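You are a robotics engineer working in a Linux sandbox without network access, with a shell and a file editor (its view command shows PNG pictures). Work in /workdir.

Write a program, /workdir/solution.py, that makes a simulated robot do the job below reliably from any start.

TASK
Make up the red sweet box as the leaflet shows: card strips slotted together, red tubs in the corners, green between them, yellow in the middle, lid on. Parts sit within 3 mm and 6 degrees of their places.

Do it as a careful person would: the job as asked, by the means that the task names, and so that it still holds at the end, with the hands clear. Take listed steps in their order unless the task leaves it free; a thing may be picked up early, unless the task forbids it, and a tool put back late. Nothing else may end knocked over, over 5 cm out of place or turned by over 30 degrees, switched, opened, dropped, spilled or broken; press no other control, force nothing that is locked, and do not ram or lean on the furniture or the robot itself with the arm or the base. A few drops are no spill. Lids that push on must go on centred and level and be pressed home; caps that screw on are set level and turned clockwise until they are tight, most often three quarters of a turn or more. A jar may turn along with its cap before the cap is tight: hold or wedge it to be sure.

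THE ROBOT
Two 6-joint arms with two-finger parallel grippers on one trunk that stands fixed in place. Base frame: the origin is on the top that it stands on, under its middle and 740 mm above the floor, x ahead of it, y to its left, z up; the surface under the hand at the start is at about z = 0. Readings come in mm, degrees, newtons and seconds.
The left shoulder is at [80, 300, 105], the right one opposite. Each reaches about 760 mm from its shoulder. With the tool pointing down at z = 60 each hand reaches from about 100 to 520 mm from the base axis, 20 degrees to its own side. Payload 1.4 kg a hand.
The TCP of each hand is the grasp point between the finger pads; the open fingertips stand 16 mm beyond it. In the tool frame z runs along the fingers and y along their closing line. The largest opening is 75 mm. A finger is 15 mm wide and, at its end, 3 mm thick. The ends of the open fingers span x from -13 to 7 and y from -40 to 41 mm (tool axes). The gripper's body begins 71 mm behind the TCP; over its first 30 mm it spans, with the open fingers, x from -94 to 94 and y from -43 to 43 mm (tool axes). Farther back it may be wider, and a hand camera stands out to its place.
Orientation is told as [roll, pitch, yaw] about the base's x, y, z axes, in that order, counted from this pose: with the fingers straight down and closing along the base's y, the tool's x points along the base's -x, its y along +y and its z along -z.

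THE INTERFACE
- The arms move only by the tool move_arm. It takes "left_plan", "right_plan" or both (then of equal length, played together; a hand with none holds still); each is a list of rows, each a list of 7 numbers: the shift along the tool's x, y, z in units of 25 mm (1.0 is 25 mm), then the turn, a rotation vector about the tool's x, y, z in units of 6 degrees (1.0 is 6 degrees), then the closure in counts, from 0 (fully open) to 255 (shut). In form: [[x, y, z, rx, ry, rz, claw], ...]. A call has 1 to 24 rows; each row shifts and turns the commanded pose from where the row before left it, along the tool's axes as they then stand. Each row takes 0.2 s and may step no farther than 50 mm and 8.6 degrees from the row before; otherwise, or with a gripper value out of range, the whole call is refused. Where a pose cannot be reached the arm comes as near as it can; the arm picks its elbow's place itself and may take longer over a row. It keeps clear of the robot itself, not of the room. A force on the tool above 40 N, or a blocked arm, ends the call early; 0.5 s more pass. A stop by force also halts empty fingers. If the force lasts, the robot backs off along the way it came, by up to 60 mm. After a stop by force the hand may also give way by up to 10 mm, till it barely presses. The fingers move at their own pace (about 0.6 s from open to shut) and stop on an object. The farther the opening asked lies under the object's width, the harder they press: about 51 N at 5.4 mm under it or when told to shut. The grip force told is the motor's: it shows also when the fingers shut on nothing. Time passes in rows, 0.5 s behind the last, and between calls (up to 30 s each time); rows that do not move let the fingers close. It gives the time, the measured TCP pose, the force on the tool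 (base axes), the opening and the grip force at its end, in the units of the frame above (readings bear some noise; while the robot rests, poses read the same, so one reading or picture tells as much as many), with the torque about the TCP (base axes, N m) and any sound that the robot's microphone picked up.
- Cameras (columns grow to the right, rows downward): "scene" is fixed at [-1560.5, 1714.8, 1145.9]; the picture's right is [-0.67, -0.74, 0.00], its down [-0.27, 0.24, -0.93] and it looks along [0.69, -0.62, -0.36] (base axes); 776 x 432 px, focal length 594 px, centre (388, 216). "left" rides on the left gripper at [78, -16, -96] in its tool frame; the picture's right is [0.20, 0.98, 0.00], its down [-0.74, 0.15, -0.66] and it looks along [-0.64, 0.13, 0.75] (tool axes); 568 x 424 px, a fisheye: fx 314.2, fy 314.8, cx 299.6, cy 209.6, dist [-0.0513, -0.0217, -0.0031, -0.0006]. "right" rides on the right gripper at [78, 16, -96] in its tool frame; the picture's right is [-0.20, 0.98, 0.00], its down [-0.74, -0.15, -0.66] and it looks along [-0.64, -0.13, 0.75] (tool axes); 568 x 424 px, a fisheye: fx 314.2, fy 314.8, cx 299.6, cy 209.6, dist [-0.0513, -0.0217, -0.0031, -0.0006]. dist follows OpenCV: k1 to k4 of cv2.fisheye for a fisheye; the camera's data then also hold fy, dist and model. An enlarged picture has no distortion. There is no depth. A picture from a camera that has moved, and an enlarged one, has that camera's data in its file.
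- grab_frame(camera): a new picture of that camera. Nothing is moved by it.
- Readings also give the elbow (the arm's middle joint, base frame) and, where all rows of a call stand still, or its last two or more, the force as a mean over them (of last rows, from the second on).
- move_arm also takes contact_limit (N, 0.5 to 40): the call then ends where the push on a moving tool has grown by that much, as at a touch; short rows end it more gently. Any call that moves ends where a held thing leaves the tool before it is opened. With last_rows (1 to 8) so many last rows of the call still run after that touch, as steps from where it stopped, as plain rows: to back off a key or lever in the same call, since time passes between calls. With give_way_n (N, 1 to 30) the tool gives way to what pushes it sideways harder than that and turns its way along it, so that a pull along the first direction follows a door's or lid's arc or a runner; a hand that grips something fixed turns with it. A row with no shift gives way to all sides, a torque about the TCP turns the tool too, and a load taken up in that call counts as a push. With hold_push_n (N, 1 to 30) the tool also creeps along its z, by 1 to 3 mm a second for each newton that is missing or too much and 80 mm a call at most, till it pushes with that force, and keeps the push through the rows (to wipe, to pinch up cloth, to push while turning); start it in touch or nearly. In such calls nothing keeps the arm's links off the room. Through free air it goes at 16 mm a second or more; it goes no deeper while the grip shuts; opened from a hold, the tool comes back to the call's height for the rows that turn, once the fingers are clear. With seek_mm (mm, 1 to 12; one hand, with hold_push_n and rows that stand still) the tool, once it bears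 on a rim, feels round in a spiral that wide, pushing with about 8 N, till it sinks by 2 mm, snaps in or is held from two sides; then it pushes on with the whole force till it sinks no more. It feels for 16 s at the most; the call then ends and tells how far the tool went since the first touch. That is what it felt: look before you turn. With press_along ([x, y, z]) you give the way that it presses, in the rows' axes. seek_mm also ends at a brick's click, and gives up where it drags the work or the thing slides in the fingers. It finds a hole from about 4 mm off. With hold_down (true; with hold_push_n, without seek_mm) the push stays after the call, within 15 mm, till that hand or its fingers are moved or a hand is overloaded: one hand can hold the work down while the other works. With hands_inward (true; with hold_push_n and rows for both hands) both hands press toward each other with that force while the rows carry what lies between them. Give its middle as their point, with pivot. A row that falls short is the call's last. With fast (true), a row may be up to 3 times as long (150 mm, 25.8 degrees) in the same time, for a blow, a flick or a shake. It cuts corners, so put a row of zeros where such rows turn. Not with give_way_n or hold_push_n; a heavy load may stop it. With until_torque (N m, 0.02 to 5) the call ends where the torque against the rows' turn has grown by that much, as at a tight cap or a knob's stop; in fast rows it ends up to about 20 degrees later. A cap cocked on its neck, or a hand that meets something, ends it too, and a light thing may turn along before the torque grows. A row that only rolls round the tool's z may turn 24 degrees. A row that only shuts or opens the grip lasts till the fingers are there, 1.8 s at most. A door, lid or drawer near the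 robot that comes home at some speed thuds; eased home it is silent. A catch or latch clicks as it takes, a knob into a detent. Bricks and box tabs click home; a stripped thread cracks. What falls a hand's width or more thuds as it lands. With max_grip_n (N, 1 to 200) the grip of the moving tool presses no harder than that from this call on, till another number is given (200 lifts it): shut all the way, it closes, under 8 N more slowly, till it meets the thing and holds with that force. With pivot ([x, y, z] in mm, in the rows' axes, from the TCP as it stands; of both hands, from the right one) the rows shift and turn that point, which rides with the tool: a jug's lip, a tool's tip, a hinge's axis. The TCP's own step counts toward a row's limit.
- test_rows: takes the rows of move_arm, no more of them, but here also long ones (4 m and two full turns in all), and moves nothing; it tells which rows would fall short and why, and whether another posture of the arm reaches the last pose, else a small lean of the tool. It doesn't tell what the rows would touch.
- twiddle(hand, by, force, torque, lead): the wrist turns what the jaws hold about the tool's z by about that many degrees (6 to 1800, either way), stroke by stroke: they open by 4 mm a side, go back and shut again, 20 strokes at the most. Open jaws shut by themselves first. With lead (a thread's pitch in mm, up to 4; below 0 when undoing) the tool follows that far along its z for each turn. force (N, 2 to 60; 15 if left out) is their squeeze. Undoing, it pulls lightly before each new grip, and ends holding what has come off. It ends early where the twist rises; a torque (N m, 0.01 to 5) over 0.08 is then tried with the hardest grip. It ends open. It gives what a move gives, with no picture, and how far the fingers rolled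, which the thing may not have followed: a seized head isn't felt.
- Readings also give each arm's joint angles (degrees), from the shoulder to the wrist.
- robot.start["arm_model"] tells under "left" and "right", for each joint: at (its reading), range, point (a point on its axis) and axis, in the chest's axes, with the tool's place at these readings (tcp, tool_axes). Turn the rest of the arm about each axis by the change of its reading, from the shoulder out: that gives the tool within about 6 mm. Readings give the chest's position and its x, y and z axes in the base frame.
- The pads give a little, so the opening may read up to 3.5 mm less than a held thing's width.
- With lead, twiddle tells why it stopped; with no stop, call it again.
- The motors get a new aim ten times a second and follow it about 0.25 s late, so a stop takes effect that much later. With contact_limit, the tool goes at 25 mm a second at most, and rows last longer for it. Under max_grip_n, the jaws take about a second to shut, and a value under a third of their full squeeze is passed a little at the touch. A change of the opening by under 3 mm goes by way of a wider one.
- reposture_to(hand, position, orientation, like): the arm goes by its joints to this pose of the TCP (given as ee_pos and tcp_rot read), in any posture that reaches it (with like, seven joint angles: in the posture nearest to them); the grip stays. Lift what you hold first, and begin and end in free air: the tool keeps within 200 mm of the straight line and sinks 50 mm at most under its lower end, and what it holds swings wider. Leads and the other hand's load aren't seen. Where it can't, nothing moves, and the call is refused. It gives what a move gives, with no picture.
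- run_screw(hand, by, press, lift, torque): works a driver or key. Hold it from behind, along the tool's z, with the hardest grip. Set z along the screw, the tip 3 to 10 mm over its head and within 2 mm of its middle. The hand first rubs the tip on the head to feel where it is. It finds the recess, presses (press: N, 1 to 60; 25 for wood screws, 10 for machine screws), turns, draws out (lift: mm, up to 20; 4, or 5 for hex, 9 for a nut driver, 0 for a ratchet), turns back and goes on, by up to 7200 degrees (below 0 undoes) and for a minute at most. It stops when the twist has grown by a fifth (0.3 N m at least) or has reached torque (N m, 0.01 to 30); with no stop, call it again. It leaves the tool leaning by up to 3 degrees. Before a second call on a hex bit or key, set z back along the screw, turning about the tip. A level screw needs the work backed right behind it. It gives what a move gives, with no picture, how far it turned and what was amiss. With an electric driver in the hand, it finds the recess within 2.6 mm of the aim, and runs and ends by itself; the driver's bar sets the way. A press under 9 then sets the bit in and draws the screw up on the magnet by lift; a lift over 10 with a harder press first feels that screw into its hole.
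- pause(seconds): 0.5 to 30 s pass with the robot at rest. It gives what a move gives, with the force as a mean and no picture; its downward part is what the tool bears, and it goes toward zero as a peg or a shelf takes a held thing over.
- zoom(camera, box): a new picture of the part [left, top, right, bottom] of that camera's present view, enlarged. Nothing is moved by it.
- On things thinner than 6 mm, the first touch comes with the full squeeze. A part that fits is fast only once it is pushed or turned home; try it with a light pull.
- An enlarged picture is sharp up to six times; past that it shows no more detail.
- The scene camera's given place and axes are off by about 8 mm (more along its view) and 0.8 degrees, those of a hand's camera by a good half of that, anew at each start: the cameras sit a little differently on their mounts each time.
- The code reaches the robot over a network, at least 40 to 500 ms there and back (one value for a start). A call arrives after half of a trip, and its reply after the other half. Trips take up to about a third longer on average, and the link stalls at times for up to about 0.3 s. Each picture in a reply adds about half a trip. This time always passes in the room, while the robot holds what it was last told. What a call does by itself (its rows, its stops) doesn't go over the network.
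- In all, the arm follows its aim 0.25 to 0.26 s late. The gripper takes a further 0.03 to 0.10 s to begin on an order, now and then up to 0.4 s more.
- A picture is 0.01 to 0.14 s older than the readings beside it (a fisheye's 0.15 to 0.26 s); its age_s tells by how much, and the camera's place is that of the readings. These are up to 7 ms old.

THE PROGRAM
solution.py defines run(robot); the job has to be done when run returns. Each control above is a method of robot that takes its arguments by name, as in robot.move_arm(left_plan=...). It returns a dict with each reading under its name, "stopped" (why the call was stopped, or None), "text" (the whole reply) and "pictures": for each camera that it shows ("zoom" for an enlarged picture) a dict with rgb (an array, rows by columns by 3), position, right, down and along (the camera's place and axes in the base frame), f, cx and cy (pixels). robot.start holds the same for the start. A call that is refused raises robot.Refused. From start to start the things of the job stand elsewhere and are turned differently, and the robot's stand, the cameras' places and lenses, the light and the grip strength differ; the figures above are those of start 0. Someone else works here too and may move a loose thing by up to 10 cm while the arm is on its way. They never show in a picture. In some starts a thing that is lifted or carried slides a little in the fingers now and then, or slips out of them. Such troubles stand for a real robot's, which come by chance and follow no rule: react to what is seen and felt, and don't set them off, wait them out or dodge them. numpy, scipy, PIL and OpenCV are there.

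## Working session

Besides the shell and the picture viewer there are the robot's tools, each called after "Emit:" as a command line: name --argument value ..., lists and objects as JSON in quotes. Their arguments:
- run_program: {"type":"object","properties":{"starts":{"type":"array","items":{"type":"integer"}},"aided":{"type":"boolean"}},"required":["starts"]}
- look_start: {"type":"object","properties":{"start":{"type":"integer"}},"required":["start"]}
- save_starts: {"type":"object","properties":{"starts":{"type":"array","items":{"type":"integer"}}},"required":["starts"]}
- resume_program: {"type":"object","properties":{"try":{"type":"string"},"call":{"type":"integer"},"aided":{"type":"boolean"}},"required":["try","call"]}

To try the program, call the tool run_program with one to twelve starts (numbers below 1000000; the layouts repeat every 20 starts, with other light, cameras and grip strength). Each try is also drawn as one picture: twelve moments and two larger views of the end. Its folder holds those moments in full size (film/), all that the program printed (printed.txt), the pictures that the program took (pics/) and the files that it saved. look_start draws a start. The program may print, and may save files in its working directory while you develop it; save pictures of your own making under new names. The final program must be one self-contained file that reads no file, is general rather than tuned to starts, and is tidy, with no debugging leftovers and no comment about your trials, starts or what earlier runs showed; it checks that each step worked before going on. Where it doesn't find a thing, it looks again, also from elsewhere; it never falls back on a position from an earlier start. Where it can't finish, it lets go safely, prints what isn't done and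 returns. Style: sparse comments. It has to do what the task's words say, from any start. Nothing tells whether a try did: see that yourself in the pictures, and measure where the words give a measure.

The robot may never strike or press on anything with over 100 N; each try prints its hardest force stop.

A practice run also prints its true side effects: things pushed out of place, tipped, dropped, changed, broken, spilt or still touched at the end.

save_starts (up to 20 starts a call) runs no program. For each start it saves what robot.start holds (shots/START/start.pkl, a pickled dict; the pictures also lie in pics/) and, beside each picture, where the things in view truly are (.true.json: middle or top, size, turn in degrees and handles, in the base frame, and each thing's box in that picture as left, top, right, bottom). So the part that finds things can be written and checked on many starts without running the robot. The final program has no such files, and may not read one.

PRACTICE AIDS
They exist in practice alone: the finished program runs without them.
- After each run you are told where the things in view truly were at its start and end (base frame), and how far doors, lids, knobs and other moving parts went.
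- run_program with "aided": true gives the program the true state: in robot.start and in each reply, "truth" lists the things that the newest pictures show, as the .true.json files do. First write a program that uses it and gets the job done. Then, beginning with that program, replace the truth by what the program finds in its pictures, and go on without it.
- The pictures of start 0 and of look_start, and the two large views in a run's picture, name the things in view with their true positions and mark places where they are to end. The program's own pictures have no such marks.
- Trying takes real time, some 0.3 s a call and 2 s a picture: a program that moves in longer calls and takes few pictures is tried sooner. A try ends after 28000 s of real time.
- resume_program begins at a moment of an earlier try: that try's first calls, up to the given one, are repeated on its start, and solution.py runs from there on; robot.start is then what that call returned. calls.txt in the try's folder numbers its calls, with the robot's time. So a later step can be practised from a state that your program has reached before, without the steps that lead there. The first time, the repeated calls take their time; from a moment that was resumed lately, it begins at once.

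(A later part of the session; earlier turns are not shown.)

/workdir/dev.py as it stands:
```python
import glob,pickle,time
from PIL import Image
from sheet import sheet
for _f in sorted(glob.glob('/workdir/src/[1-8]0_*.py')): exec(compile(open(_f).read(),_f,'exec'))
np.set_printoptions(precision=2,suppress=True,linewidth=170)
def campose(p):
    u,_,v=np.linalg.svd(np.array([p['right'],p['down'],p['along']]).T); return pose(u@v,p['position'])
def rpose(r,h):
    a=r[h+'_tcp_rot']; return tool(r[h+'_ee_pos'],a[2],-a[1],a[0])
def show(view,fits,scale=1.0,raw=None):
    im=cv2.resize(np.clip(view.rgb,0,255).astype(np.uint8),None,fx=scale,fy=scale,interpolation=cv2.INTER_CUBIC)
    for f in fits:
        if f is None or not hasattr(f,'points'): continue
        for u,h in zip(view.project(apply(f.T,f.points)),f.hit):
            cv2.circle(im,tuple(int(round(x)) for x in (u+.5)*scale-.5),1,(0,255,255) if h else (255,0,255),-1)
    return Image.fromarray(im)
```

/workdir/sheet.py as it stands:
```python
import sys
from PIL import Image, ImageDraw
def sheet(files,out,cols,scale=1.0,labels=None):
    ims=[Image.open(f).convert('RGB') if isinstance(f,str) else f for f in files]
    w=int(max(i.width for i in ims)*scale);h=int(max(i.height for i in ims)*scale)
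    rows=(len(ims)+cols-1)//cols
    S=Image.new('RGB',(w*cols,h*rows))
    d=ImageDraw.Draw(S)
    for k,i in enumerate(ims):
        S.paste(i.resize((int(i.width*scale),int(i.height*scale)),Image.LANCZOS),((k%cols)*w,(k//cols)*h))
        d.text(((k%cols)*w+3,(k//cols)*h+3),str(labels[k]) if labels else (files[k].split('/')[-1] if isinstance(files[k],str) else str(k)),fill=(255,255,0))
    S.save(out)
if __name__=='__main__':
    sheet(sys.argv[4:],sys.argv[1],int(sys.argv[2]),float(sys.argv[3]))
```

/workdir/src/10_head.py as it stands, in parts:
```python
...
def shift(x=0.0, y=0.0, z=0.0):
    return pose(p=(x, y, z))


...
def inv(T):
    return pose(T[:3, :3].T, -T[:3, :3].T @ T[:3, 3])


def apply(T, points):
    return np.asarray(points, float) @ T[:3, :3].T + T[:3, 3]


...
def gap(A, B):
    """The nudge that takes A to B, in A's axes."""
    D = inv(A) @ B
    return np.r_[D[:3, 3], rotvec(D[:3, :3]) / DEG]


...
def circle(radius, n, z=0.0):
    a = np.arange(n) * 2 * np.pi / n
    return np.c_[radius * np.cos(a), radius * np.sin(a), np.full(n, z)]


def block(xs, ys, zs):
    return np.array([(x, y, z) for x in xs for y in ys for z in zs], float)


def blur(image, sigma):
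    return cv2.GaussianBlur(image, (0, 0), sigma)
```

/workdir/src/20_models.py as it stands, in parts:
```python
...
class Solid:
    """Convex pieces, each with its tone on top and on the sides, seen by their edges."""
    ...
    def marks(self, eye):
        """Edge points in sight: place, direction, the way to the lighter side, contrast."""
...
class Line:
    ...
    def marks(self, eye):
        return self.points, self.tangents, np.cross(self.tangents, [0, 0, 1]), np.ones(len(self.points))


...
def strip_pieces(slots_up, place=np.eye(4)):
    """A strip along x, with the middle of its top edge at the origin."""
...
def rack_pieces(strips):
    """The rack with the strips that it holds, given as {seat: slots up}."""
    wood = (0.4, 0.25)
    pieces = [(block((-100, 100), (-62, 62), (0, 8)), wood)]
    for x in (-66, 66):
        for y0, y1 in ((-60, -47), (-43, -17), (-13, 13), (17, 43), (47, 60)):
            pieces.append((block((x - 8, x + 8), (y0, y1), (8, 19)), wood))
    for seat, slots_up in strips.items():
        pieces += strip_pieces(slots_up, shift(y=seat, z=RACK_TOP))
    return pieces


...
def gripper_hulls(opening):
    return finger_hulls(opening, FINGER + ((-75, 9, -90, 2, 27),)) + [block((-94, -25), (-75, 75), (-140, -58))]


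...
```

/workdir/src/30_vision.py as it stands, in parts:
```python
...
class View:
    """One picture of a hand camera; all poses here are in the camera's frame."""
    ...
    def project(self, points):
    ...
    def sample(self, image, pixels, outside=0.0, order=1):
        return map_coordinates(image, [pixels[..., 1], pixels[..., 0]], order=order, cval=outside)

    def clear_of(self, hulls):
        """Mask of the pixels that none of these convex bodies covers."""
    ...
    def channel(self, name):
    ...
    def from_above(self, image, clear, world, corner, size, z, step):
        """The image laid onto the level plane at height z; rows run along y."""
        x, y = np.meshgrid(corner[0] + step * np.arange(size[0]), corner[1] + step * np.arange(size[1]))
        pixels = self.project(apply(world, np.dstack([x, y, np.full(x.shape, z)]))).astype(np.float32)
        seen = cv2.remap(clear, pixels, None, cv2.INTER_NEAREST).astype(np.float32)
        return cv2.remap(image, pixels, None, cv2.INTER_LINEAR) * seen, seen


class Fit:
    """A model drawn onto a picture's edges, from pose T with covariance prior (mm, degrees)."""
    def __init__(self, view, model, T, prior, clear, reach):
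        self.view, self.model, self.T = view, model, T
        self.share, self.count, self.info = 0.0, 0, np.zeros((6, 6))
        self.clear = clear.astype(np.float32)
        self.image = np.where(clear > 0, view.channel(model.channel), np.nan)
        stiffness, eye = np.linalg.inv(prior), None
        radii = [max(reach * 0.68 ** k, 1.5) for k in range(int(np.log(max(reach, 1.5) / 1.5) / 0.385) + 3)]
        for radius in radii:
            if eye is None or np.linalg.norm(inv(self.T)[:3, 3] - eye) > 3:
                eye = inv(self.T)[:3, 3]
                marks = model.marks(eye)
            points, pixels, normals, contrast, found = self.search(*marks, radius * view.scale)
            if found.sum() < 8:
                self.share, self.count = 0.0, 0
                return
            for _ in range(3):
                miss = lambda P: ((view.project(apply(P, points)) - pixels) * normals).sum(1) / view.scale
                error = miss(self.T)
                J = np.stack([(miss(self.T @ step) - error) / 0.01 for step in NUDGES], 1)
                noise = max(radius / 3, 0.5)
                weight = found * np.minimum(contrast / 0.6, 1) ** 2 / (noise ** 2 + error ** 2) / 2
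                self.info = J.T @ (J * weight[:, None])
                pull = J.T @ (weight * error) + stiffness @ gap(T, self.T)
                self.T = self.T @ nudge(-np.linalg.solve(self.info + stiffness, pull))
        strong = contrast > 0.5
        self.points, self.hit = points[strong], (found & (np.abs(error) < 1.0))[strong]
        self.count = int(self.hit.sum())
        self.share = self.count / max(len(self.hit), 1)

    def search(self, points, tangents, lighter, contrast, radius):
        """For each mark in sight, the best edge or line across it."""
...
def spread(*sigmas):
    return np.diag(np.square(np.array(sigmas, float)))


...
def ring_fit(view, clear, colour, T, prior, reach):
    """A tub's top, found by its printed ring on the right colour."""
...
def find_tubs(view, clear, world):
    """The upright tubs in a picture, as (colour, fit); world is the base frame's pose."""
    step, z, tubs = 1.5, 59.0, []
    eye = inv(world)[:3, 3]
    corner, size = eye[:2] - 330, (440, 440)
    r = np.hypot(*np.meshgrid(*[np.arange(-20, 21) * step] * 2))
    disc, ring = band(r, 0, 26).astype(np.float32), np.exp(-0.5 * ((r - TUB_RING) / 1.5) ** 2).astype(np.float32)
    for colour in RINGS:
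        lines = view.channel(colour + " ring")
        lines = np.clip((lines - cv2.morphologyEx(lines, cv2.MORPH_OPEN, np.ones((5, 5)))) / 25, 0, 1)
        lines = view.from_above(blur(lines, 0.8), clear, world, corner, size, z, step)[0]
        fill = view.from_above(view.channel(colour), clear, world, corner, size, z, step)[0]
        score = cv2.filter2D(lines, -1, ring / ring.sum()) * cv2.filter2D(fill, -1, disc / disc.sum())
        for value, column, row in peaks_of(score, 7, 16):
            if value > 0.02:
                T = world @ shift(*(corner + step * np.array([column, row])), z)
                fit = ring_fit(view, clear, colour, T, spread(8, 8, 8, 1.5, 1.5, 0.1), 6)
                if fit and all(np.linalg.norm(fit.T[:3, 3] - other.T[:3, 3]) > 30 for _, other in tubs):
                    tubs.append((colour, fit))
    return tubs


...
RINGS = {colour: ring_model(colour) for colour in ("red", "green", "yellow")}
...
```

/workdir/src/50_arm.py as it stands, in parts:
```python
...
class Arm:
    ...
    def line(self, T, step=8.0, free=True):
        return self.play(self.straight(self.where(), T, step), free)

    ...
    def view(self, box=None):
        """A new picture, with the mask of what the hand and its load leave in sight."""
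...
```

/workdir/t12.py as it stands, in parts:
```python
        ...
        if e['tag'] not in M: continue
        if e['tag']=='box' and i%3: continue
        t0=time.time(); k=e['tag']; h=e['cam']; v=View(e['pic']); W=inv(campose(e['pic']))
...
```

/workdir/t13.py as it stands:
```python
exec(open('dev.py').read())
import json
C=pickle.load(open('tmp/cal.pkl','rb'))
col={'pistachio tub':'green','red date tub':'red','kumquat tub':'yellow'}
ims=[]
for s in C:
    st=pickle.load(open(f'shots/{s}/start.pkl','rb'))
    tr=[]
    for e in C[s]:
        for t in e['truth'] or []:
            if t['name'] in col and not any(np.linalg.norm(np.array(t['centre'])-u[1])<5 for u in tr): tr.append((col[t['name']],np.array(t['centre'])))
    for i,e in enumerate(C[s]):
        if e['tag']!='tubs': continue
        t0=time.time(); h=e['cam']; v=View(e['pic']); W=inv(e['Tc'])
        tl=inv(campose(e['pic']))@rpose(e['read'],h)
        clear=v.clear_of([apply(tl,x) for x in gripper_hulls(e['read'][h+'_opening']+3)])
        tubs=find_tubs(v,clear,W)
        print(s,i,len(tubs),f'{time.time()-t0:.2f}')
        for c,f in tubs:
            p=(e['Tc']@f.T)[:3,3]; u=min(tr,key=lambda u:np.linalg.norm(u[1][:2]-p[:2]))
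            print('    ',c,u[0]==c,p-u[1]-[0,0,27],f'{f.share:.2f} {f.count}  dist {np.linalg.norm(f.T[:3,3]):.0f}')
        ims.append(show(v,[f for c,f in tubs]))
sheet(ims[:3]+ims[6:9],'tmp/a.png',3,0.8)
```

Emit:
run_program --starts '[6]'

```text
start 6: the program ran to its end; ended at 217 s after 124 calls; force stops 0; side effects: none; picture: runs/010_start6/film.png
truly, at the start (base frame, mm): red sweet box middle [297.0, -51.0, 20.0], turned -87.0 degrees; slotted card strip middle [282.0, -216.0, 25.0], turned 5.0 degrees; slotted card strip middle [285.0, -246.0, 25.0], turned 5.0 degrees; slotted card strip middle [287.0, -276.0, 25.0], turned 5.0 degrees; slotted card strip middle [290.0, -306.0, 25.0], turned 5.0 degrees; pistachio tub middle [230.0, 318.0, 35.0], turned -117.0 degrees; red date tub middle [227.0, 234.0, 35.0], turned -70.0 degrees; red date tub middle [224.0, 150.0, 35.0], turned -73.0 degrees; kumquat tub middle [314.0, 315.0, 35.0], turned -76.0 degrees; pistachio tub middle [311.0, 231.0, 35.0], turned -79.0 degrees; red date tub middle [308.0, 147.0, 35.0], turned -82.0 degrees; pistachio tub middle [398.0, 312.0, 35.0], turned -85.0 degrees; pistachio tub middle [395.0, 228.0, 35.0], turned -88.0 degrees; red date tub middle [384.0, 156.0, 35.0], turned -7.0 degrees; sweet box lid middle [425.0, -523.0, 36.0], turned -96.0 degrees; white tub tray middle [311.0, 231.0, 7.0], turned -92.0 degrees
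truly, at the end (base frame, mm): red sweet box middle [297.0, -51.0, 20.0], turned -87.0 degrees; slotted card strip middle [295.0, -19.0, 23.0], turned 3.0 degrees; slotted card strip middle [298.0, -82.0, 23.0], turned 3.0 degrees; slotted card strip middle [287.0, -276.0, 25.0], turned 5.0 degrees; slotted card strip middle [265.0, -52.0, 23.0], turned 93.0 degrees; pistachio tub middle [230.0, 318.0, 35.0], turned -117.0 degrees; red date tub middle [227.0, 234.0, 35.0], turned -70.0 degrees; red date tub middle [224.0, 150.0, 35.0], turned -73.0 degrees; kumquat tub middle [314.0, 315.0, 35.0], turned -76.0 degrees; pistachio tub middle [311.0, 231.0, 35.0], turned -79.0 degrees; red date tub middle [308.0, 147.0, 35.0], turned -82.0 degrees; pistachio tub middle [398.0, 312.0, 35.0], turned -85.0 degrees; red date tub middle [384.0, 156.0, 35.0], turned -7.0 degrees; sweet box lid middle [425.0, -523.0, 36.0], turned -96.0 degrees; strip rack middle [286.0, -261.0, 10.0], turned -85.0 degrees; white tub tray middle [311.0, 231.0, 7.0], turned -92.0 degrees
z 39.2 miss [ 0.5 -0.3  1. ] [0.2 0.1 0.1] F [-0.1  0.5  4.5] lag [ 0.   0.7  0.5 -0.6  0.1 -0. ]
[114 p37 ] push z 35.2 miss [0.1 0.2 4.8] [ 0.1 -0.   0.1] F [2.3 3.3 6.4] lag [ 0.   0.9  1.1 -1.4 -0.6 -0. ]
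[115 p37 ] push z 31.2 miss [ 0.7 -0.2  8.5] [ 0.2 -0.1  0.1] F [0.9 1.6 7.1] lag [ 0.1  1.3  1.5 -2.  -0.1  0.1]
[116 p37 ] push z 27.2 miss [ 0.1  0.4 11.2] [ 0.2 -0.1 -0. ] F [0.8 0.9 8. ] lag [ 0.3  1.5  1.9 -2.5 -0.1  0.2]
[117 p38 ] load strip 0.81/133 [-1.2  0.   0.1  0.  -0.8 -0. ]
[118 p39 ] sight r box 0.90/488 surprise 2 [300.  -48.1   3.1] change [ 0.1 -0.4 -0.3  0.   0.1 -0.1]
[120 p39 ] grip 20 -> 20.1 0.0 moved [ 0.3 -0.4 -0.1 -0.  -0.   0.1]
[121 p39 ] TAKE strip right at [ 291.3 -274.8   42. ] tool [ 4.5 -0.   0. ]
[123 p39 ] grip 24 -> 24.2 0.0 moved [ 0.2 -0.2  0.5  0.  -0.   0. ]
[124 p40 ] sight r rack NOT FOUND
Traceback (most recent call last):
  File "solution.py", line 1239, in run
    try: _run(Spy(robot))
         ~~~~^^^^^^^^^^^^
  File "solution.py", line 1158, in run
    Job(robot).run()
    ~~~~~~~~~~~~~~^^
  File "solution.py", line 1149, in run
    self.insert_strip(slots_up, offset)
    ~~~~~~~~~~~~~~~~~^^^^^^^^^^^^^^^^^^
  File "solution.py", line 1128, in insert_strip
    self.take(arm, load, load.grasps[k], rack.place() @ sources[i],
    ~~~~~~~~~^^^^^^^^^^^^^^^^^^^^^^^^^^^^^^^^^^^^^^^^^^^^^^^^^^^^^^
  File "solution.py", line 1177, in <lambda>
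    setattr(cls, name, lambda self, *a, **k: f(old, self, *a, **k))
                                             ~^^^^^^^^^^^^^^^^^^^^
  File "solution.py", line 1233, in _
    say('TAKE', load.name, arm.hand, 'at', place[:3, 3], 'tool', tool_angles(place @ grasp)); return old(self, arm, load, grasp, place, *a, **k)
                                                                                                     ~~~^^^^^^^^^^^^^^^^^^^^^^^^^^^^^^^^^^^^^^^^
  File "solution.py", line 1057, in take
    goal = look()
  File "solution.py", line 1052, in look
    raise Trouble(f"the {load.name} is not where it was")
<run_path>.Trouble: the strip is not where it was

[124 p40 ] left offsets [0.  0.  0.6 0.1 1.5 2.3] footing [-0.1 -0.1  0.1] tip [-1.6  0.2  0.3  0.3  0.1 -0.1]
[124 p40 ] right offsets [-1.   0.9 -0.1 -1.  -2.7 -1.2] footing [-0.3 -0.3 -1.2] tip [-1.3 -0.3 -0.9 -0.2  0.1 -0. ]
```

```bash
cd /workdir && sed -n '17,62p' runs/010_start6/printed.txt | cut -c1-150; grep -E "gripped|load|rack" runs/010_start6/printed.txt | tail -22 | cut -c1-130; ls runs/010_start6/pics | tail -3; python3 sheet.py tmp/a.png 2 1.0 runs/010_start6/ov039_box.jpg runs/010_start6/pics/$(ls runs/010_start6/pics | grep -v json| tail -1)
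```

```text
[ 34 p14 ] sight r rack 0.98/114 surprise 1 [ 289.  -258.3    5.2] change [-0.4 -0.2 -0.1 -0.  -0.1 -0. ]
[ 36 p14 ] grip 0 -> 2.2 55.7 moved [ 0.1  0.2 -0.1 -0.   0.  -0. ]
[ 37 p15 ] gripped 0.85/147 [ 0.3  0.3  0.  -0.1 -0.  -0.3] [-0.   0.3 -0.5]
[ 41 p17 ] load strip 0.95/162 [ 0.   0.  -0.1  0.1 -0.  -0. ]
[ 41 p17 ] sight r box 0.89/420 surprise 3 [301.  -48.6   3.2] change [-1.1  1.4  0.1 -0.   0.1  0. ]
[ 46 p17 ] settle 4.7 -> 0.6 in 5
[ 48 p19 ] load strip 0.95/161 [-0.1  0.   0.3  0.  -0.1 -0. ]
[ 48 p19 ] sight r box 0.90/420 surprise 22 [300.9 -48.7   3.2] change [ 0.7 -0.9  0.1  0.   0.  -0.1]
[ 48 p19 ] settle 0.9 -> 0.9 in 0
[ 49 p19 ] push z 72.2 miss [-0.5  0.  -0.5] [ 0. -0.  0.] F [-2.8 -1.   0.4] lag [-0.3  0.7  0.2 -0.2 -0.  -0.5]
[ 50 p19 ] push z 65.2 miss [-0.1  0.4 -0.5] [-0.1 -0.1  0. ] F [1.4 2.  1.3] lag [-0.1  0.7  0.2 -0.1 -0.  -0.3]
[ 51 p19 ] push z 57.2 miss [ 0.  -0.1  0.2] [-0.1 -0.2  0. ] F [-0.2 -0.7  2. ] lag [-0.   0.9  0.1 -0.1 -0.1 -0.2]
[ 52 p19 ] push z 47.2 miss [-0.6  0.4 -0.9] [ 0.  -0.1 -0.1] F [-2.4 -2.7  0.6] lag [-0.1  0.7  0.2 -0.1 -0.6 -0.1]
[ 53 p19 ] push z 39.2 miss [-0.3 -0.2 -0.2] [ 0.  -0.1  0. ] F [0.4 1.6 2.4] lag [-0.3  0.8  0.2 -0.3 -0.6 -0.2]
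[ 54 p19 ] push z 35.2 miss [-0.9  0.4  3.7] [-0.1 -0.1 -0.1] F [2.6 0.8 4. ] lag [-0.1  1.   0.7 -1.  -0.5 -0.3]
[ 55 p19 ] push z 31.2 miss [-0.2 -0.5  7.5] [ 0.  -0.1  0. ] F [1.9 2.2 6.9] lag [-0.3  1.2  1.3 -1.8 -0.1 -0.2]
[ 56 p19 ] push z 27.2 miss [-0.7  0.3 11.5] [-0.2 -0.1 -0.1] F [ 5.5  3.5 11.4] lag [-0.1  1.5  1.8 -2.5 -0.4  0. ]
[ 57 p20 ] load strip 0.95/161 [-0.   0.   0.2 -0.  -0.1  0. ]
[ 58 p21 ] sight r box 0.89/421 surprise 1 [300.8 -48.8   3.2] change [ 0.   0.  -0.3  0.   0.   0. ]
[ 60 p21 ] grip 20 -> 20.1 0.0 moved [ 0.1  0.1  0.1  0.   0.  -0. ]
[ 61 p21 ] TAKE strip right at [ 288.9 -243.9   42. ] tool [ 5.1 -0.   0. ]
[ 63 p21 ] grip 24 -> 24.2 0.1 moved [-0.5 -0.1  0.2 -0.1 -0.1 -0.4]
[ 64 p22 ] sight r rack 1.00/110 surprise 3 [ 290.  -259.3    4.8] change [-0.1 -1.4 -0.3 -0.2 -0.1 -0.4]
[ 65 p22 ] settle 11.3 -> 0.7 in 1
[ 67 p23 ] sight r rack 0.99/101 surprise 2 [ 290.  -259.5    4.8] change [ 0.3 -0.4 -0.2 -0.1 -0.1 -0. ]
[ 69 p23 ] grip 0 -> 2.2 55.8 moved [ 0.1 -0.3  0.1 -0.   0.   0.1]
[ 70 p24 ] gripped 0.84/143 [ 0.5  0.2  0.  -0.2 -0.  -0.1] [-1.5  0.2  0.1]
[ 74 p26 ] load strip 0.94/162 [ 0.   0.  -0.2  0.1  0.3 -0. ]
[ 74 p26 ] sight r box 0.93/437 surprise 2 [300.1 -47.9   3.1] change [-1.2  0.9  0.4  0.  -0.   0. ]
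[ 76 p26 ] settle 3.7 -> 0.9 in 2
[ 78 p28 ] load strip 0.94/161 [-0.2  0.   0.4  0.1 -0.1 -0. ]
[ 78 p28 ] sight r box 0.94/441 surprise 1 [300.2 -47.9   3.1] change [ 0.1 -0.2 -0.1 -0.1 -0.  -0. ]
[ 78 p28 ] settle 0.8 -> 0.8 in 0
[ 79 p28 ] push z 72.9 miss [-0.5 -0.2  0.8] [-0.1 -0.1  0.1] F [ 1.1 -0.5  1.6] lag [ 0.3  0.9  0.3 -0.4  0.  -0.3]
[ 80 p28 ] push z 65.9 miss [ 0.3 -0.6  0. ] [-0.2 -0.1  0.2] F [-0.8 -0.9  1.2] lag [ 0.2  0.8  0.1 -0.2  0.1 -0.2]
[ 81 p28 ] push z 57.9 miss [-0.   0.1  0.1] [-0.1  0.   0.1] F [-1.1 -0.6  2.2] lag [ 0.3  0.7  0.4 -0.4  0.6 -0. ]
[ 82 p28 ] push z 47.9 miss [ 0.9 -0.5 -0.1] [0.  0.  0.2] F [-0.1 -0.7  2.5] lag [ 0.2  0.5  0.5 -0.4  0.4 -0. ]
[ 83 p28 ] push z 39.9 miss [ 0.1  0.  -0. ] [-0.1 -0.1  0.1] F [1.3 0.3 1.4] lag [ 0.3  0.7  0.3 -0.3  0.  -0.1]
[ 84 p28 ] push z 35.9 miss [ 0.  -0.2  3.6] [-0.1  0.   0.1] F [2.2 1.9 4.3] lag [ 0.1  0.9  0.9 -1.1  0.1 -0. ]
[ 85 p28 ] push z 31.9 miss [-0.1 -0.1  7.3] [-0.1  0.   0.1] F [3.7 2.4 7. ] lag [ 0.3  1.1  1.4 -1.9  0.4 -0. ]
[ 86 p28 ] push z 27.9 miss [ 0.   0.3 10.8] [-0.2  0.   0.1] F [2.3 0.4 8.3] lag [ 0.2  1.4  1.9 -2.6  0.4 -0. ]
[ 87 p29 ] load strip 0.95/164 [-0.1  0.   0.1 -0.   0.3  0. ]
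[ 88 p30 ] sight r box 0.93/401 surprise 3 [300.1 -48.1   3.1] change [ 0.3  0.2 -0.2  0.1 -0.   0.1]
[ 90 p30 ] grip 20 -> 20.1 0.1 moved [-0.1 -0.1 -0.  -0.  -0.   0. ]
[ 91 p30 ] TAKE strip right at [ 294.  -304.7   42. ] tool [ 4.7 -0.   0. ]
[ 93 p30 ] grip 24 -> 24.2 0.0 moved [-0.1 -0.1  0.3  0.1  0.  -0. ]
[ 34 p14 ] sight r rack 0.98/114 surprise 1 [ 289.  -258.3    5.2] change [-0.4 -0.2 -0.1 -0.  -0.1 -0. ]
[ 37 p15 ] gripped 0.85/147 [ 0.3  0.3  0.  -0.1 -0.  -0.3] [-0.   0.3 -0.5]
[ 41 p17 ] load strip 0.95/162 [ 0.   0.  -0.1  0.1 -0.  -0. ]
[ 48 p19 ] load strip 0.95/161 [-0.1  0.   0.3  0.  -0.1 -0. ]
[ 57 p20 ] load strip 0.95/161 [-0.   0.   0.2 -0.  -0.1  0. ]
[ 64 p22 ] sight r rack 1.00/110 surprise 3 [ 290.  -259.3    4.8] change [-0.1 -1.4 -0.3 -0.2 -0.1 -0.4]
[ 67 p23 ] sight r rack 0.99/101 surprise 2 [ 290.  -259.5    4.8] change [ 0.3 -0.4 -0.2 -0.1 -0.1 -0. ]
[ 70 p24 ] gripped 0.84/143 [ 0.5  0.2  0.  -0.2 -0.  -0.1] [-1.5  0.2  0.1]
[ 74 p26 ] load strip 0.94/162 [ 0.   0.  -0.2  0.1  0.3 -0. ]
[ 78 p28 ] load strip 0.94/161 [-0.2  0.   0.4  0.1 -0.1 -0. ]
[ 87 p29 ] load strip 0.95/164 [-0.1  0.   0.1 -0.   0.3  0. ]
[ 94 p31 ] sight r rack 1.00/81 surprise 3 [ 290.3 -259.8    4.6] change [ 0.1 -1.  -0.9 -0.1  0.  -0.3]
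[ 97 p32 ] sight r rack 0.99/72 surprise 15 [ 290.2 -259.7    4.6] change [-0.1  0.9  0.3 -0.3  0.   0.3]
[100 p33 ] gripped 0.90/146 [ 0.6  0.2  0.   0.4  0.  -0.6] [-0.6  0.2 -0.8]
[105 p35 ] load strip 0.99/163 [-0.4  0.   0.   0.1 -1.4 -0. ]
[108 p37 ] load strip 0.99/164 [-0.   0.   0.1  0.   0.1 -0. ]
[117 p38 ] load strip 0.81/133 [-1.2  0.   0.1  0.  -0.8 -0. ]
[124 p40 ] sight r rack NOT FOUND
    self.take(arm, load, load.grasps[k], rack.place() @ sources[i],
              lambda view: rack.place() @ sources[i] if self.sight(arm, rack, view) else None)
    say('TAKE', load.name, arm.hand, 'at', place[:3, 3], 'tool', tool_angles(place @ grasp)); return old(self, arm, load, grasp, p
    raise Trouble(f"the {load.name} is not where it was")
143_right.png
150_right.json
150_right.png
```

View /workdir/tmp/a.png

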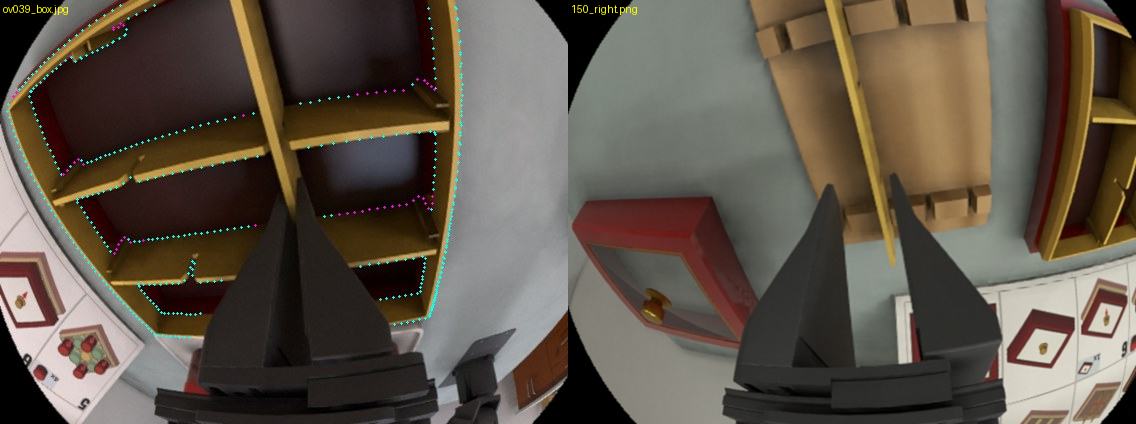

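```bash
cd /workdir && grep -h -A14 '"strip rack"' shots/*/pics/*.true.json shots/*/*.true.json 2>/dev/null | tr -d ' \n' | cut -c1-300; echo; cat > t21.py <<'EOF'
exec(open('dev.py').read())
L=pickle.load(open('runs/010_start6/log.pkl','rb'))
ims=[]
for e in L:
    if e['n'] in (31,40):
        v=View(e['pic']); T=e['mount']@inv(e['where'])@e['places']['rack']
        for z in (8,20):
            im=np.dstack([v.from_above(np.ascontiguousarray(v.rgb[...,c]),v.lens,T,(-110,-80),(440,320),z,.5)[0] for c in range(3)]).clip(0,255).astype(np.uint8).copy()
            for x in range(-100,101,20): cv2.line(im,(2*(x+110),0),(2*(x+110),319),(0,255,255) if x==0 else (0,90,255),1)
            for y in range(-60,61,20): cv2.line(im,(0,2*(y+80)),(439,2*(y+80)),(0,255,255) if y==0 else (0,90,255),1)
            ims.append(Image.fromarray(im))
sheet(ims[2:],'tmp/a.png',2,1.3)
EOF
python3 t21.py
```

```text
{"time_s":0.0,"things":[{"name":"redsweetbox","centre":[253.0,-154.0,20.0],"size":[208.0,208.0,40.0],"yaw":-88.0,"tilt":0,"foot_top_z":[0.0,40.0]},{"name":"slottedcardstrip","centre":[282.0,-301.0,25.0],"size":[184.0,3.0,34.0],"yaw":-2.0,"tilt":0,"foot_top_z":[8.0,42.0]},{"name":"slottedcardstrip","
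```

View /workdir/tmp/a.png

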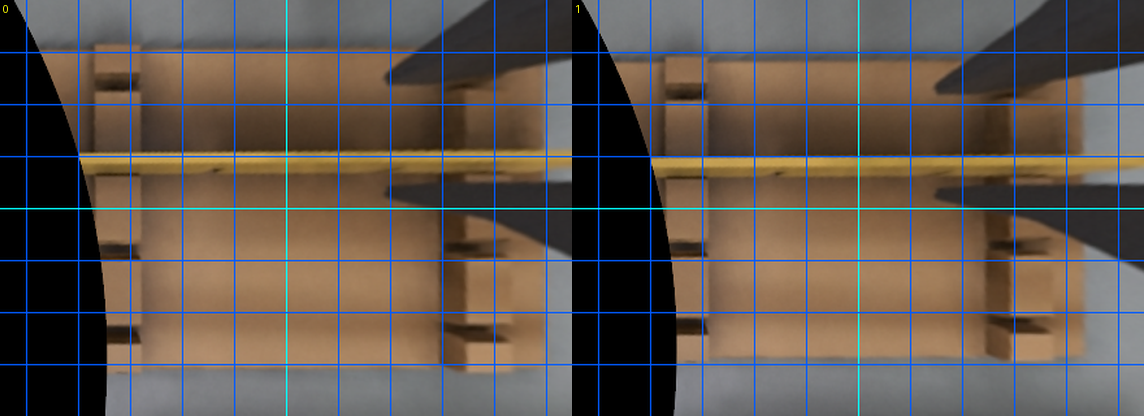

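```bash
cd /workdir && python3 - <<'EOF'
def sub(f,*pairs):
    s=open(f).read()
    for a,b in zip(pairs[::2],pairs[1::2]):
        assert a in s,a
        s=s.replace(a,b)
    open(f,'w').write(s)
sub('src/20_models.py','wood = (0.4, 0.25)','wood = (0.45, 0.25)','block((-100, 100), (-62, 62), (0, 8))','block((-99, 99), (-61, 61), (0, 8))',
 '((-60, -47), (-43, -17), (-13, 13), (17, 43), (47, 60))','((-58.5, -47), (-43, -17), (-13, 13), (17, 43), (47, 58.5))','(8, 19))','(8, 20))')
sub('src/30_vision.py','strong = contrast > 0.5','strong = contrast > 0.42',
'''        lines = view.channel(colour + " ring")
        lines = np.clip((lines - cv2.morphologyEx(lines, cv2.MORPH_OPEN, np.ones((5, 5)))) / 25, 0, 1)
        lines = view.from_above(blur(lines, 0.8), clear, world, corner, size, z, step)[0]
''','''        lines = view.from_above(view.channel(colour + " ring"), clear, world, corner, size, z, step)[0]
        lines = np.clip((lines - cv2.morphologyEx(lines, cv2.MORPH_OPEN, np.ones((5, 5)))) / 25, 0, 1)
''')
open('edit.py','w').write('''def sub(f,*pairs):
    s=open(f).read()
    for a,b in zip(pairs[::2],pairs[1::2]):
        assert a in s,a
        s=s.replace(a,b)
    open(f,'w').write(s)
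''')
EOF
python3 t13.py | grep -v "^ " | tr '\n' '|'; python3 t13.py | grep -c False; sed -e "s/if e\['tag'\]=='box' and i%3: continue/if e['tag']!='rack': continue/" t12.py > t12b.py; python3 t12b.py
cat > t22.py <<'EOF'
exec(open('dev.py').read())
L=pickle.load(open('runs/010_start6/log.pkl','rb'))
for e in L:
    if e['n'] in (13,14,22,23,31,32,40):
        v=View(e['pic']); T=e['mount']@inv(e['where'])@e['places']['rack']
        clear=v.clear_of([apply(e['mount'],x) for x in gripper_hulls(e['opening'])])
        f=Fit(v,Solid(rack_pieces(e['rack'])),T,spread(3,3,1.5,.5,.5,1.5),clear,6); print(e['n'],f'{f.share:.2f}/{f.count}',gap(T,f.T),np.sqrt(np.diag(np.linalg.inv(f.info))))
EOF
python3 t22.py
```

```text
4 62 6 0.51|4 63 8 0.43|4 64 8 0.44|4 65 7 0.40|4 66 7 0.45|4 68 7 0.43|19 62 7 0.43|19 63 7 0.44|19 64 8 0.44|19 65 8 0.44|19 66 7 0.43|19 68 7 0.41|0
4 31 rack 0.96/286 0.97/286 0.52/154 [ 1.28  1.28 -2.71  0.37  0.04  0.16] 0.16 0.18
4 32 rack 0.95/186 0.57/111 0.07/13 [ 0.56  0.05 -2.9  -0.01  0.28  0.18] 0.15 0.14
4 33 rack 0.97/188 0.53/117 0.96/213 [ 1.21  0.19 -2.49 -0.21  0.18 -0.04] 0.15 0.15
4 34 rack 0.97/361 0.76/253 0.38/58 [ 0.12 -0.92 -1.11 -0.62 -0.03  0.56] 0.15 0.18
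4 35 rack 0.98/265 0.71/239 0.83/284 [-1.06 -2.87 -0.18 -1.41  0.3   0.23] 0.16 0.15
4 37 rack 0.97/228 0.97/228 0.97/228 [ 1.24  1.39 -1.73  0.38 -0.01  0.03] 0.16 0.17
19 31 rack 0.98/245 0.76/177 0.98/246 [-0.67 -0.36 -0.54 -0.03 -0.03 -0.22] 0.15 0.15
19 32 rack 0.91/314 0.98/352 0.77/276 [-3.37 -1.5  -0.43 -0.16  0.55 -0.15] 0.15 0.17
19 33 rack 0.99/193 0.53/106 0.60/115 [-1.04 -1.75 -0.73 -0.53  0.25 -0.26] 0.15 0.15
19 34 rack 0.99/225 0.54/106 0.62/139 [-0.77 -1.67 -0.87 -0.7   0.18 -0.19] 0.15 0.16
19 35 rack 0.97/236 0.70/172 0.76/185 [-2.16 -1.81  0.31 -1.41  0.42  0.18] 0.15 0.15
19 37 rack 0.98/214 0.98/214 0.73/159 [-3.33 -3.21  0.37 -1.53  0.49 -0.25] 0.15 0.16
13 0.99/222 [-1.15  0.62  0.75  0.78  0.04 -0.35] [0.17 0.09 0.13 0.1  0.14 0.06]
14 0.95/169 [-1.    0.67  0.51  0.59  0.06 -0.16] [0.13 0.08 0.1  0.08 0.1  0.06]
22 1.00/165 [-0.63 -0.73  0.51  0.49 -0.06 -0.42] [0.3  0.08 0.14 0.12 0.16 0.06]
23 0.99/151 [-0.21  0.22  0.54  0.51 -0.02 -0.08] [0.15 0.06 0.1  0.09 0.11 0.05]
31 0.99/182 [-0.61 -1.14  0.74 -0.43  0.02 -0.21] [0.36 0.06 0.19 0.1  0.18 0.05]
32 0.99/169 [-0.24  1.12  1.19 -0.24 -0.03  0.38] [0.26 0.05 0.11 0.08 0.11 0.04]
40 0.99/132 [-1.22 -0.05  1.26  0.04 -0.11 -0.28] [0.43 0.06 0.21 0.11 0.2  0.06]
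```

```bash
cd /workdir && cat > t23.py <<'EOF'
exec(open('dev.py').read())
C=pickle.load(open('tmp/cal.pkl','rb')); O=pickle.load(open('tmp/obs.pkl','rb'))
full={45:True,15:True,-15:False,-45:False}; P=[]
for s in C:
    for e,o in zip([e for e in C[s] if e['tag']=='rack'],[o for o in O[s] if o['k']=='rack']):
        v=View(e['pic']); P.append((v,v.clear_of([apply(o['X'],x) for x in gripper_hulls(75)]),o['T']))
def pieces(a,b,wood,strips=full):
    p=[(block((-a,a),(-b,b),(0,8)),wood)]
    for x in (-66,66):
        for y0,y1 in ((-58.5,-47),(-43,-17),(-13,13),(17,43),(47,58.5)): p.append((block((x-8,x+8),(y0,y1),(8,20)),wood))
    for seat,up in strips.items(): p+=strip_pieces(up,shift(y=seat,z=42))
    return p
M0=Solid(pieces(100,62,(.2,.2))); M=Solid(pieces(100,62,(.45,.25)))
for v,c,T in P:
    f=Fit(v,M0,T,spread(3,3,3,1,1,1),c,4); g=Fit(v,M,f.T,spread(*[.001]*6),c,3)
    pts,pix,nrm,con,found=g.search(*M.marks(inv(f.T)[:3,3]),4)
    err=((pix-v.project(apply(f.T,pts)))*nrm).sum(1); out=[]
    for name,m,d in (('y+',pts[:,1]>61.9,[0,1,0]),('y-',pts[:,1]<-61.9,[0,-1,0]),('x+',pts[:,0]>99.9,[1,0,0]),('x-',pts[:,0]<-99.9,[-1,0,0])):
        for z in (0,8):
            k=m&found&(np.abs(pts[:,2]-z)<.1)
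            if k.sum()>5:
                sens=((v.project(apply(f.T,pts[k]+d))-v.project(apply(f.T,pts[k])))*nrm[k]).sum(1); out.append(f'{name}{z}:{np.median(err[k]/sens):.1f}')
    print(gap(T,f.T),*out)
EOF
python3 t23.py
```

```text
[ 0.08  0.28  0.45  0.26 -0.17  0.04] y+8:-0.4 x+8:-2.4
[ 0.03 -0.43  0.44 -0.28  0.11  0.1 ] x+8:-1.0 x-8:-0.5
[ 0.07 -0.32  0.34 -0.21  0.05  0.06] x+8:-1.0 x-8:-0.5
[ 0.06 -0.12  0.26 -0.13 -0.25 -0.04] y-8:-0.3 x+8:-1.6 x-8:-0.0
[ 0.04 -0.22  0.3  -0.21 -0.1  -0.04] y-8:-0.4 x+8:-1.3 x-8:-0.0
[-0.04 -0.17 -0.2  -0.15 -0.09  0.03] y+8:0.2 x+8:-1.0 x-8:-0.2
[ 0.66  0.19  0.34  0.23 -0.14  0.02] y+8:-0.5 x+8:-2.0
[-0.31  0.07  0.23  0.02 -0.11  0.02] y+8:-0.3 x+8:-1.1 x-8:-0.7
[ 0.02 -0.12  0.13 -0.07  0.04  0.03] x+8:-1.1 x-8:-0.4
[ 0.03  0.02  0.02  0.02 -0.05 -0.02] x+8:-1.0 x-8:-0.3
[ 0.03  0.28 -0.2   0.32 -0.16 -0.05] y-8:0.2 x+8:-0.1 x-8:0.0
[-0.08  0.02  0.02  0.07 -0.18 -0.08] y-8:0.0 x+8:-1.0 x-8:-0.1
```

```bash
cd /workdir && python3 - <<'EOF'
from edit import sub
sub('src/20_models.py','block((-99, 99), (-61, 61), (0, 8))','block((-99.6, 99.6), (-61.8, 61.8), (0, 8))')
EOF
cat > t13.py <<'EOF'
exec(open('dev.py').read())
C=pickle.load(open('tmp/cal.pkl','rb'))
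col={'pistachio tub':'green','red date tub':'red','kumquat tub':'yellow'}
for s in C:
    tr=[]
    for e in C[s]:
        for t in e['truth'] or []:
            if t['name'] in col and not any(np.linalg.norm(np.array(t['centre'])-u[1])<5 for u in tr): tr.append((col[t['name']],np.array(t['centre'])))
    for i,e in enumerate(C[s]):
        if e['tag']!='tubs': continue
        h=e['cam']; v=View(e['pic']); W=inv(e['Tc'])
        tl=inv(campose(e['pic']))@rpose(e['read'],h)
        clear=v.clear_of([apply(tl,x) for x in gripper_hulls(e['read'][h+'_opening']+3)])
        tubs=[(e['Tc']@f.T)[:3,3] for c,f in find_tubs(v,clear,W)]; out=[]
        for c,p in tr:
            if not any(np.linalg.norm(p[:2]-t[:2])<10 for t in tubs):
                T=W@shift(*p[:2],60); vis=v.sample(clear,v.project(apply(T,circle(21,64))),order=0).mean()
                if vis>.35:
                    f=Fit(v,RINGS[c],T,spread(8,8,8,1.5,1.5,.1),clear,10); out.append(f'{c} vis {vis:.2f} d {np.linalg.norm(T[:3,3]):.0f} fit {f.share:.2f}/{f.count} {bool(ring_fit(v,clear,c,T,spread(8,8,8,1.5,1.5,.1),10))};')
        print(s,i,len(tubs),*out)
EOF
python3 t13.py
```

```text
4 62 6 red vis 0.39 d 173 fit 1.00/26 True; red vis 0.41 d 231 fit 1.00/21 False;
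4 63 8
4 64 8 red vis 0.38 d 240 fit 0.88/22 True;
4 65 7
4 66 7 green vis 0.61 d 252 fit 0.90/35 True; red vis 1.00 d 306 fit 0.55/35 False;
4 68 7 green vis 0.36 d 149 fit 1.00/23 True;
19 62 7 red vis 0.47 d 202 fit 1.00/28 True;
19 63 7
19 64 8
19 65 8 red vis 0.41 d 251 fit 0.82/23 True;
19 66 7 red vis 0.50 d 223 fit 0.94/30 True;
19 68 7 red vis 0.36 d 255 fit 1.00/17 False;
```

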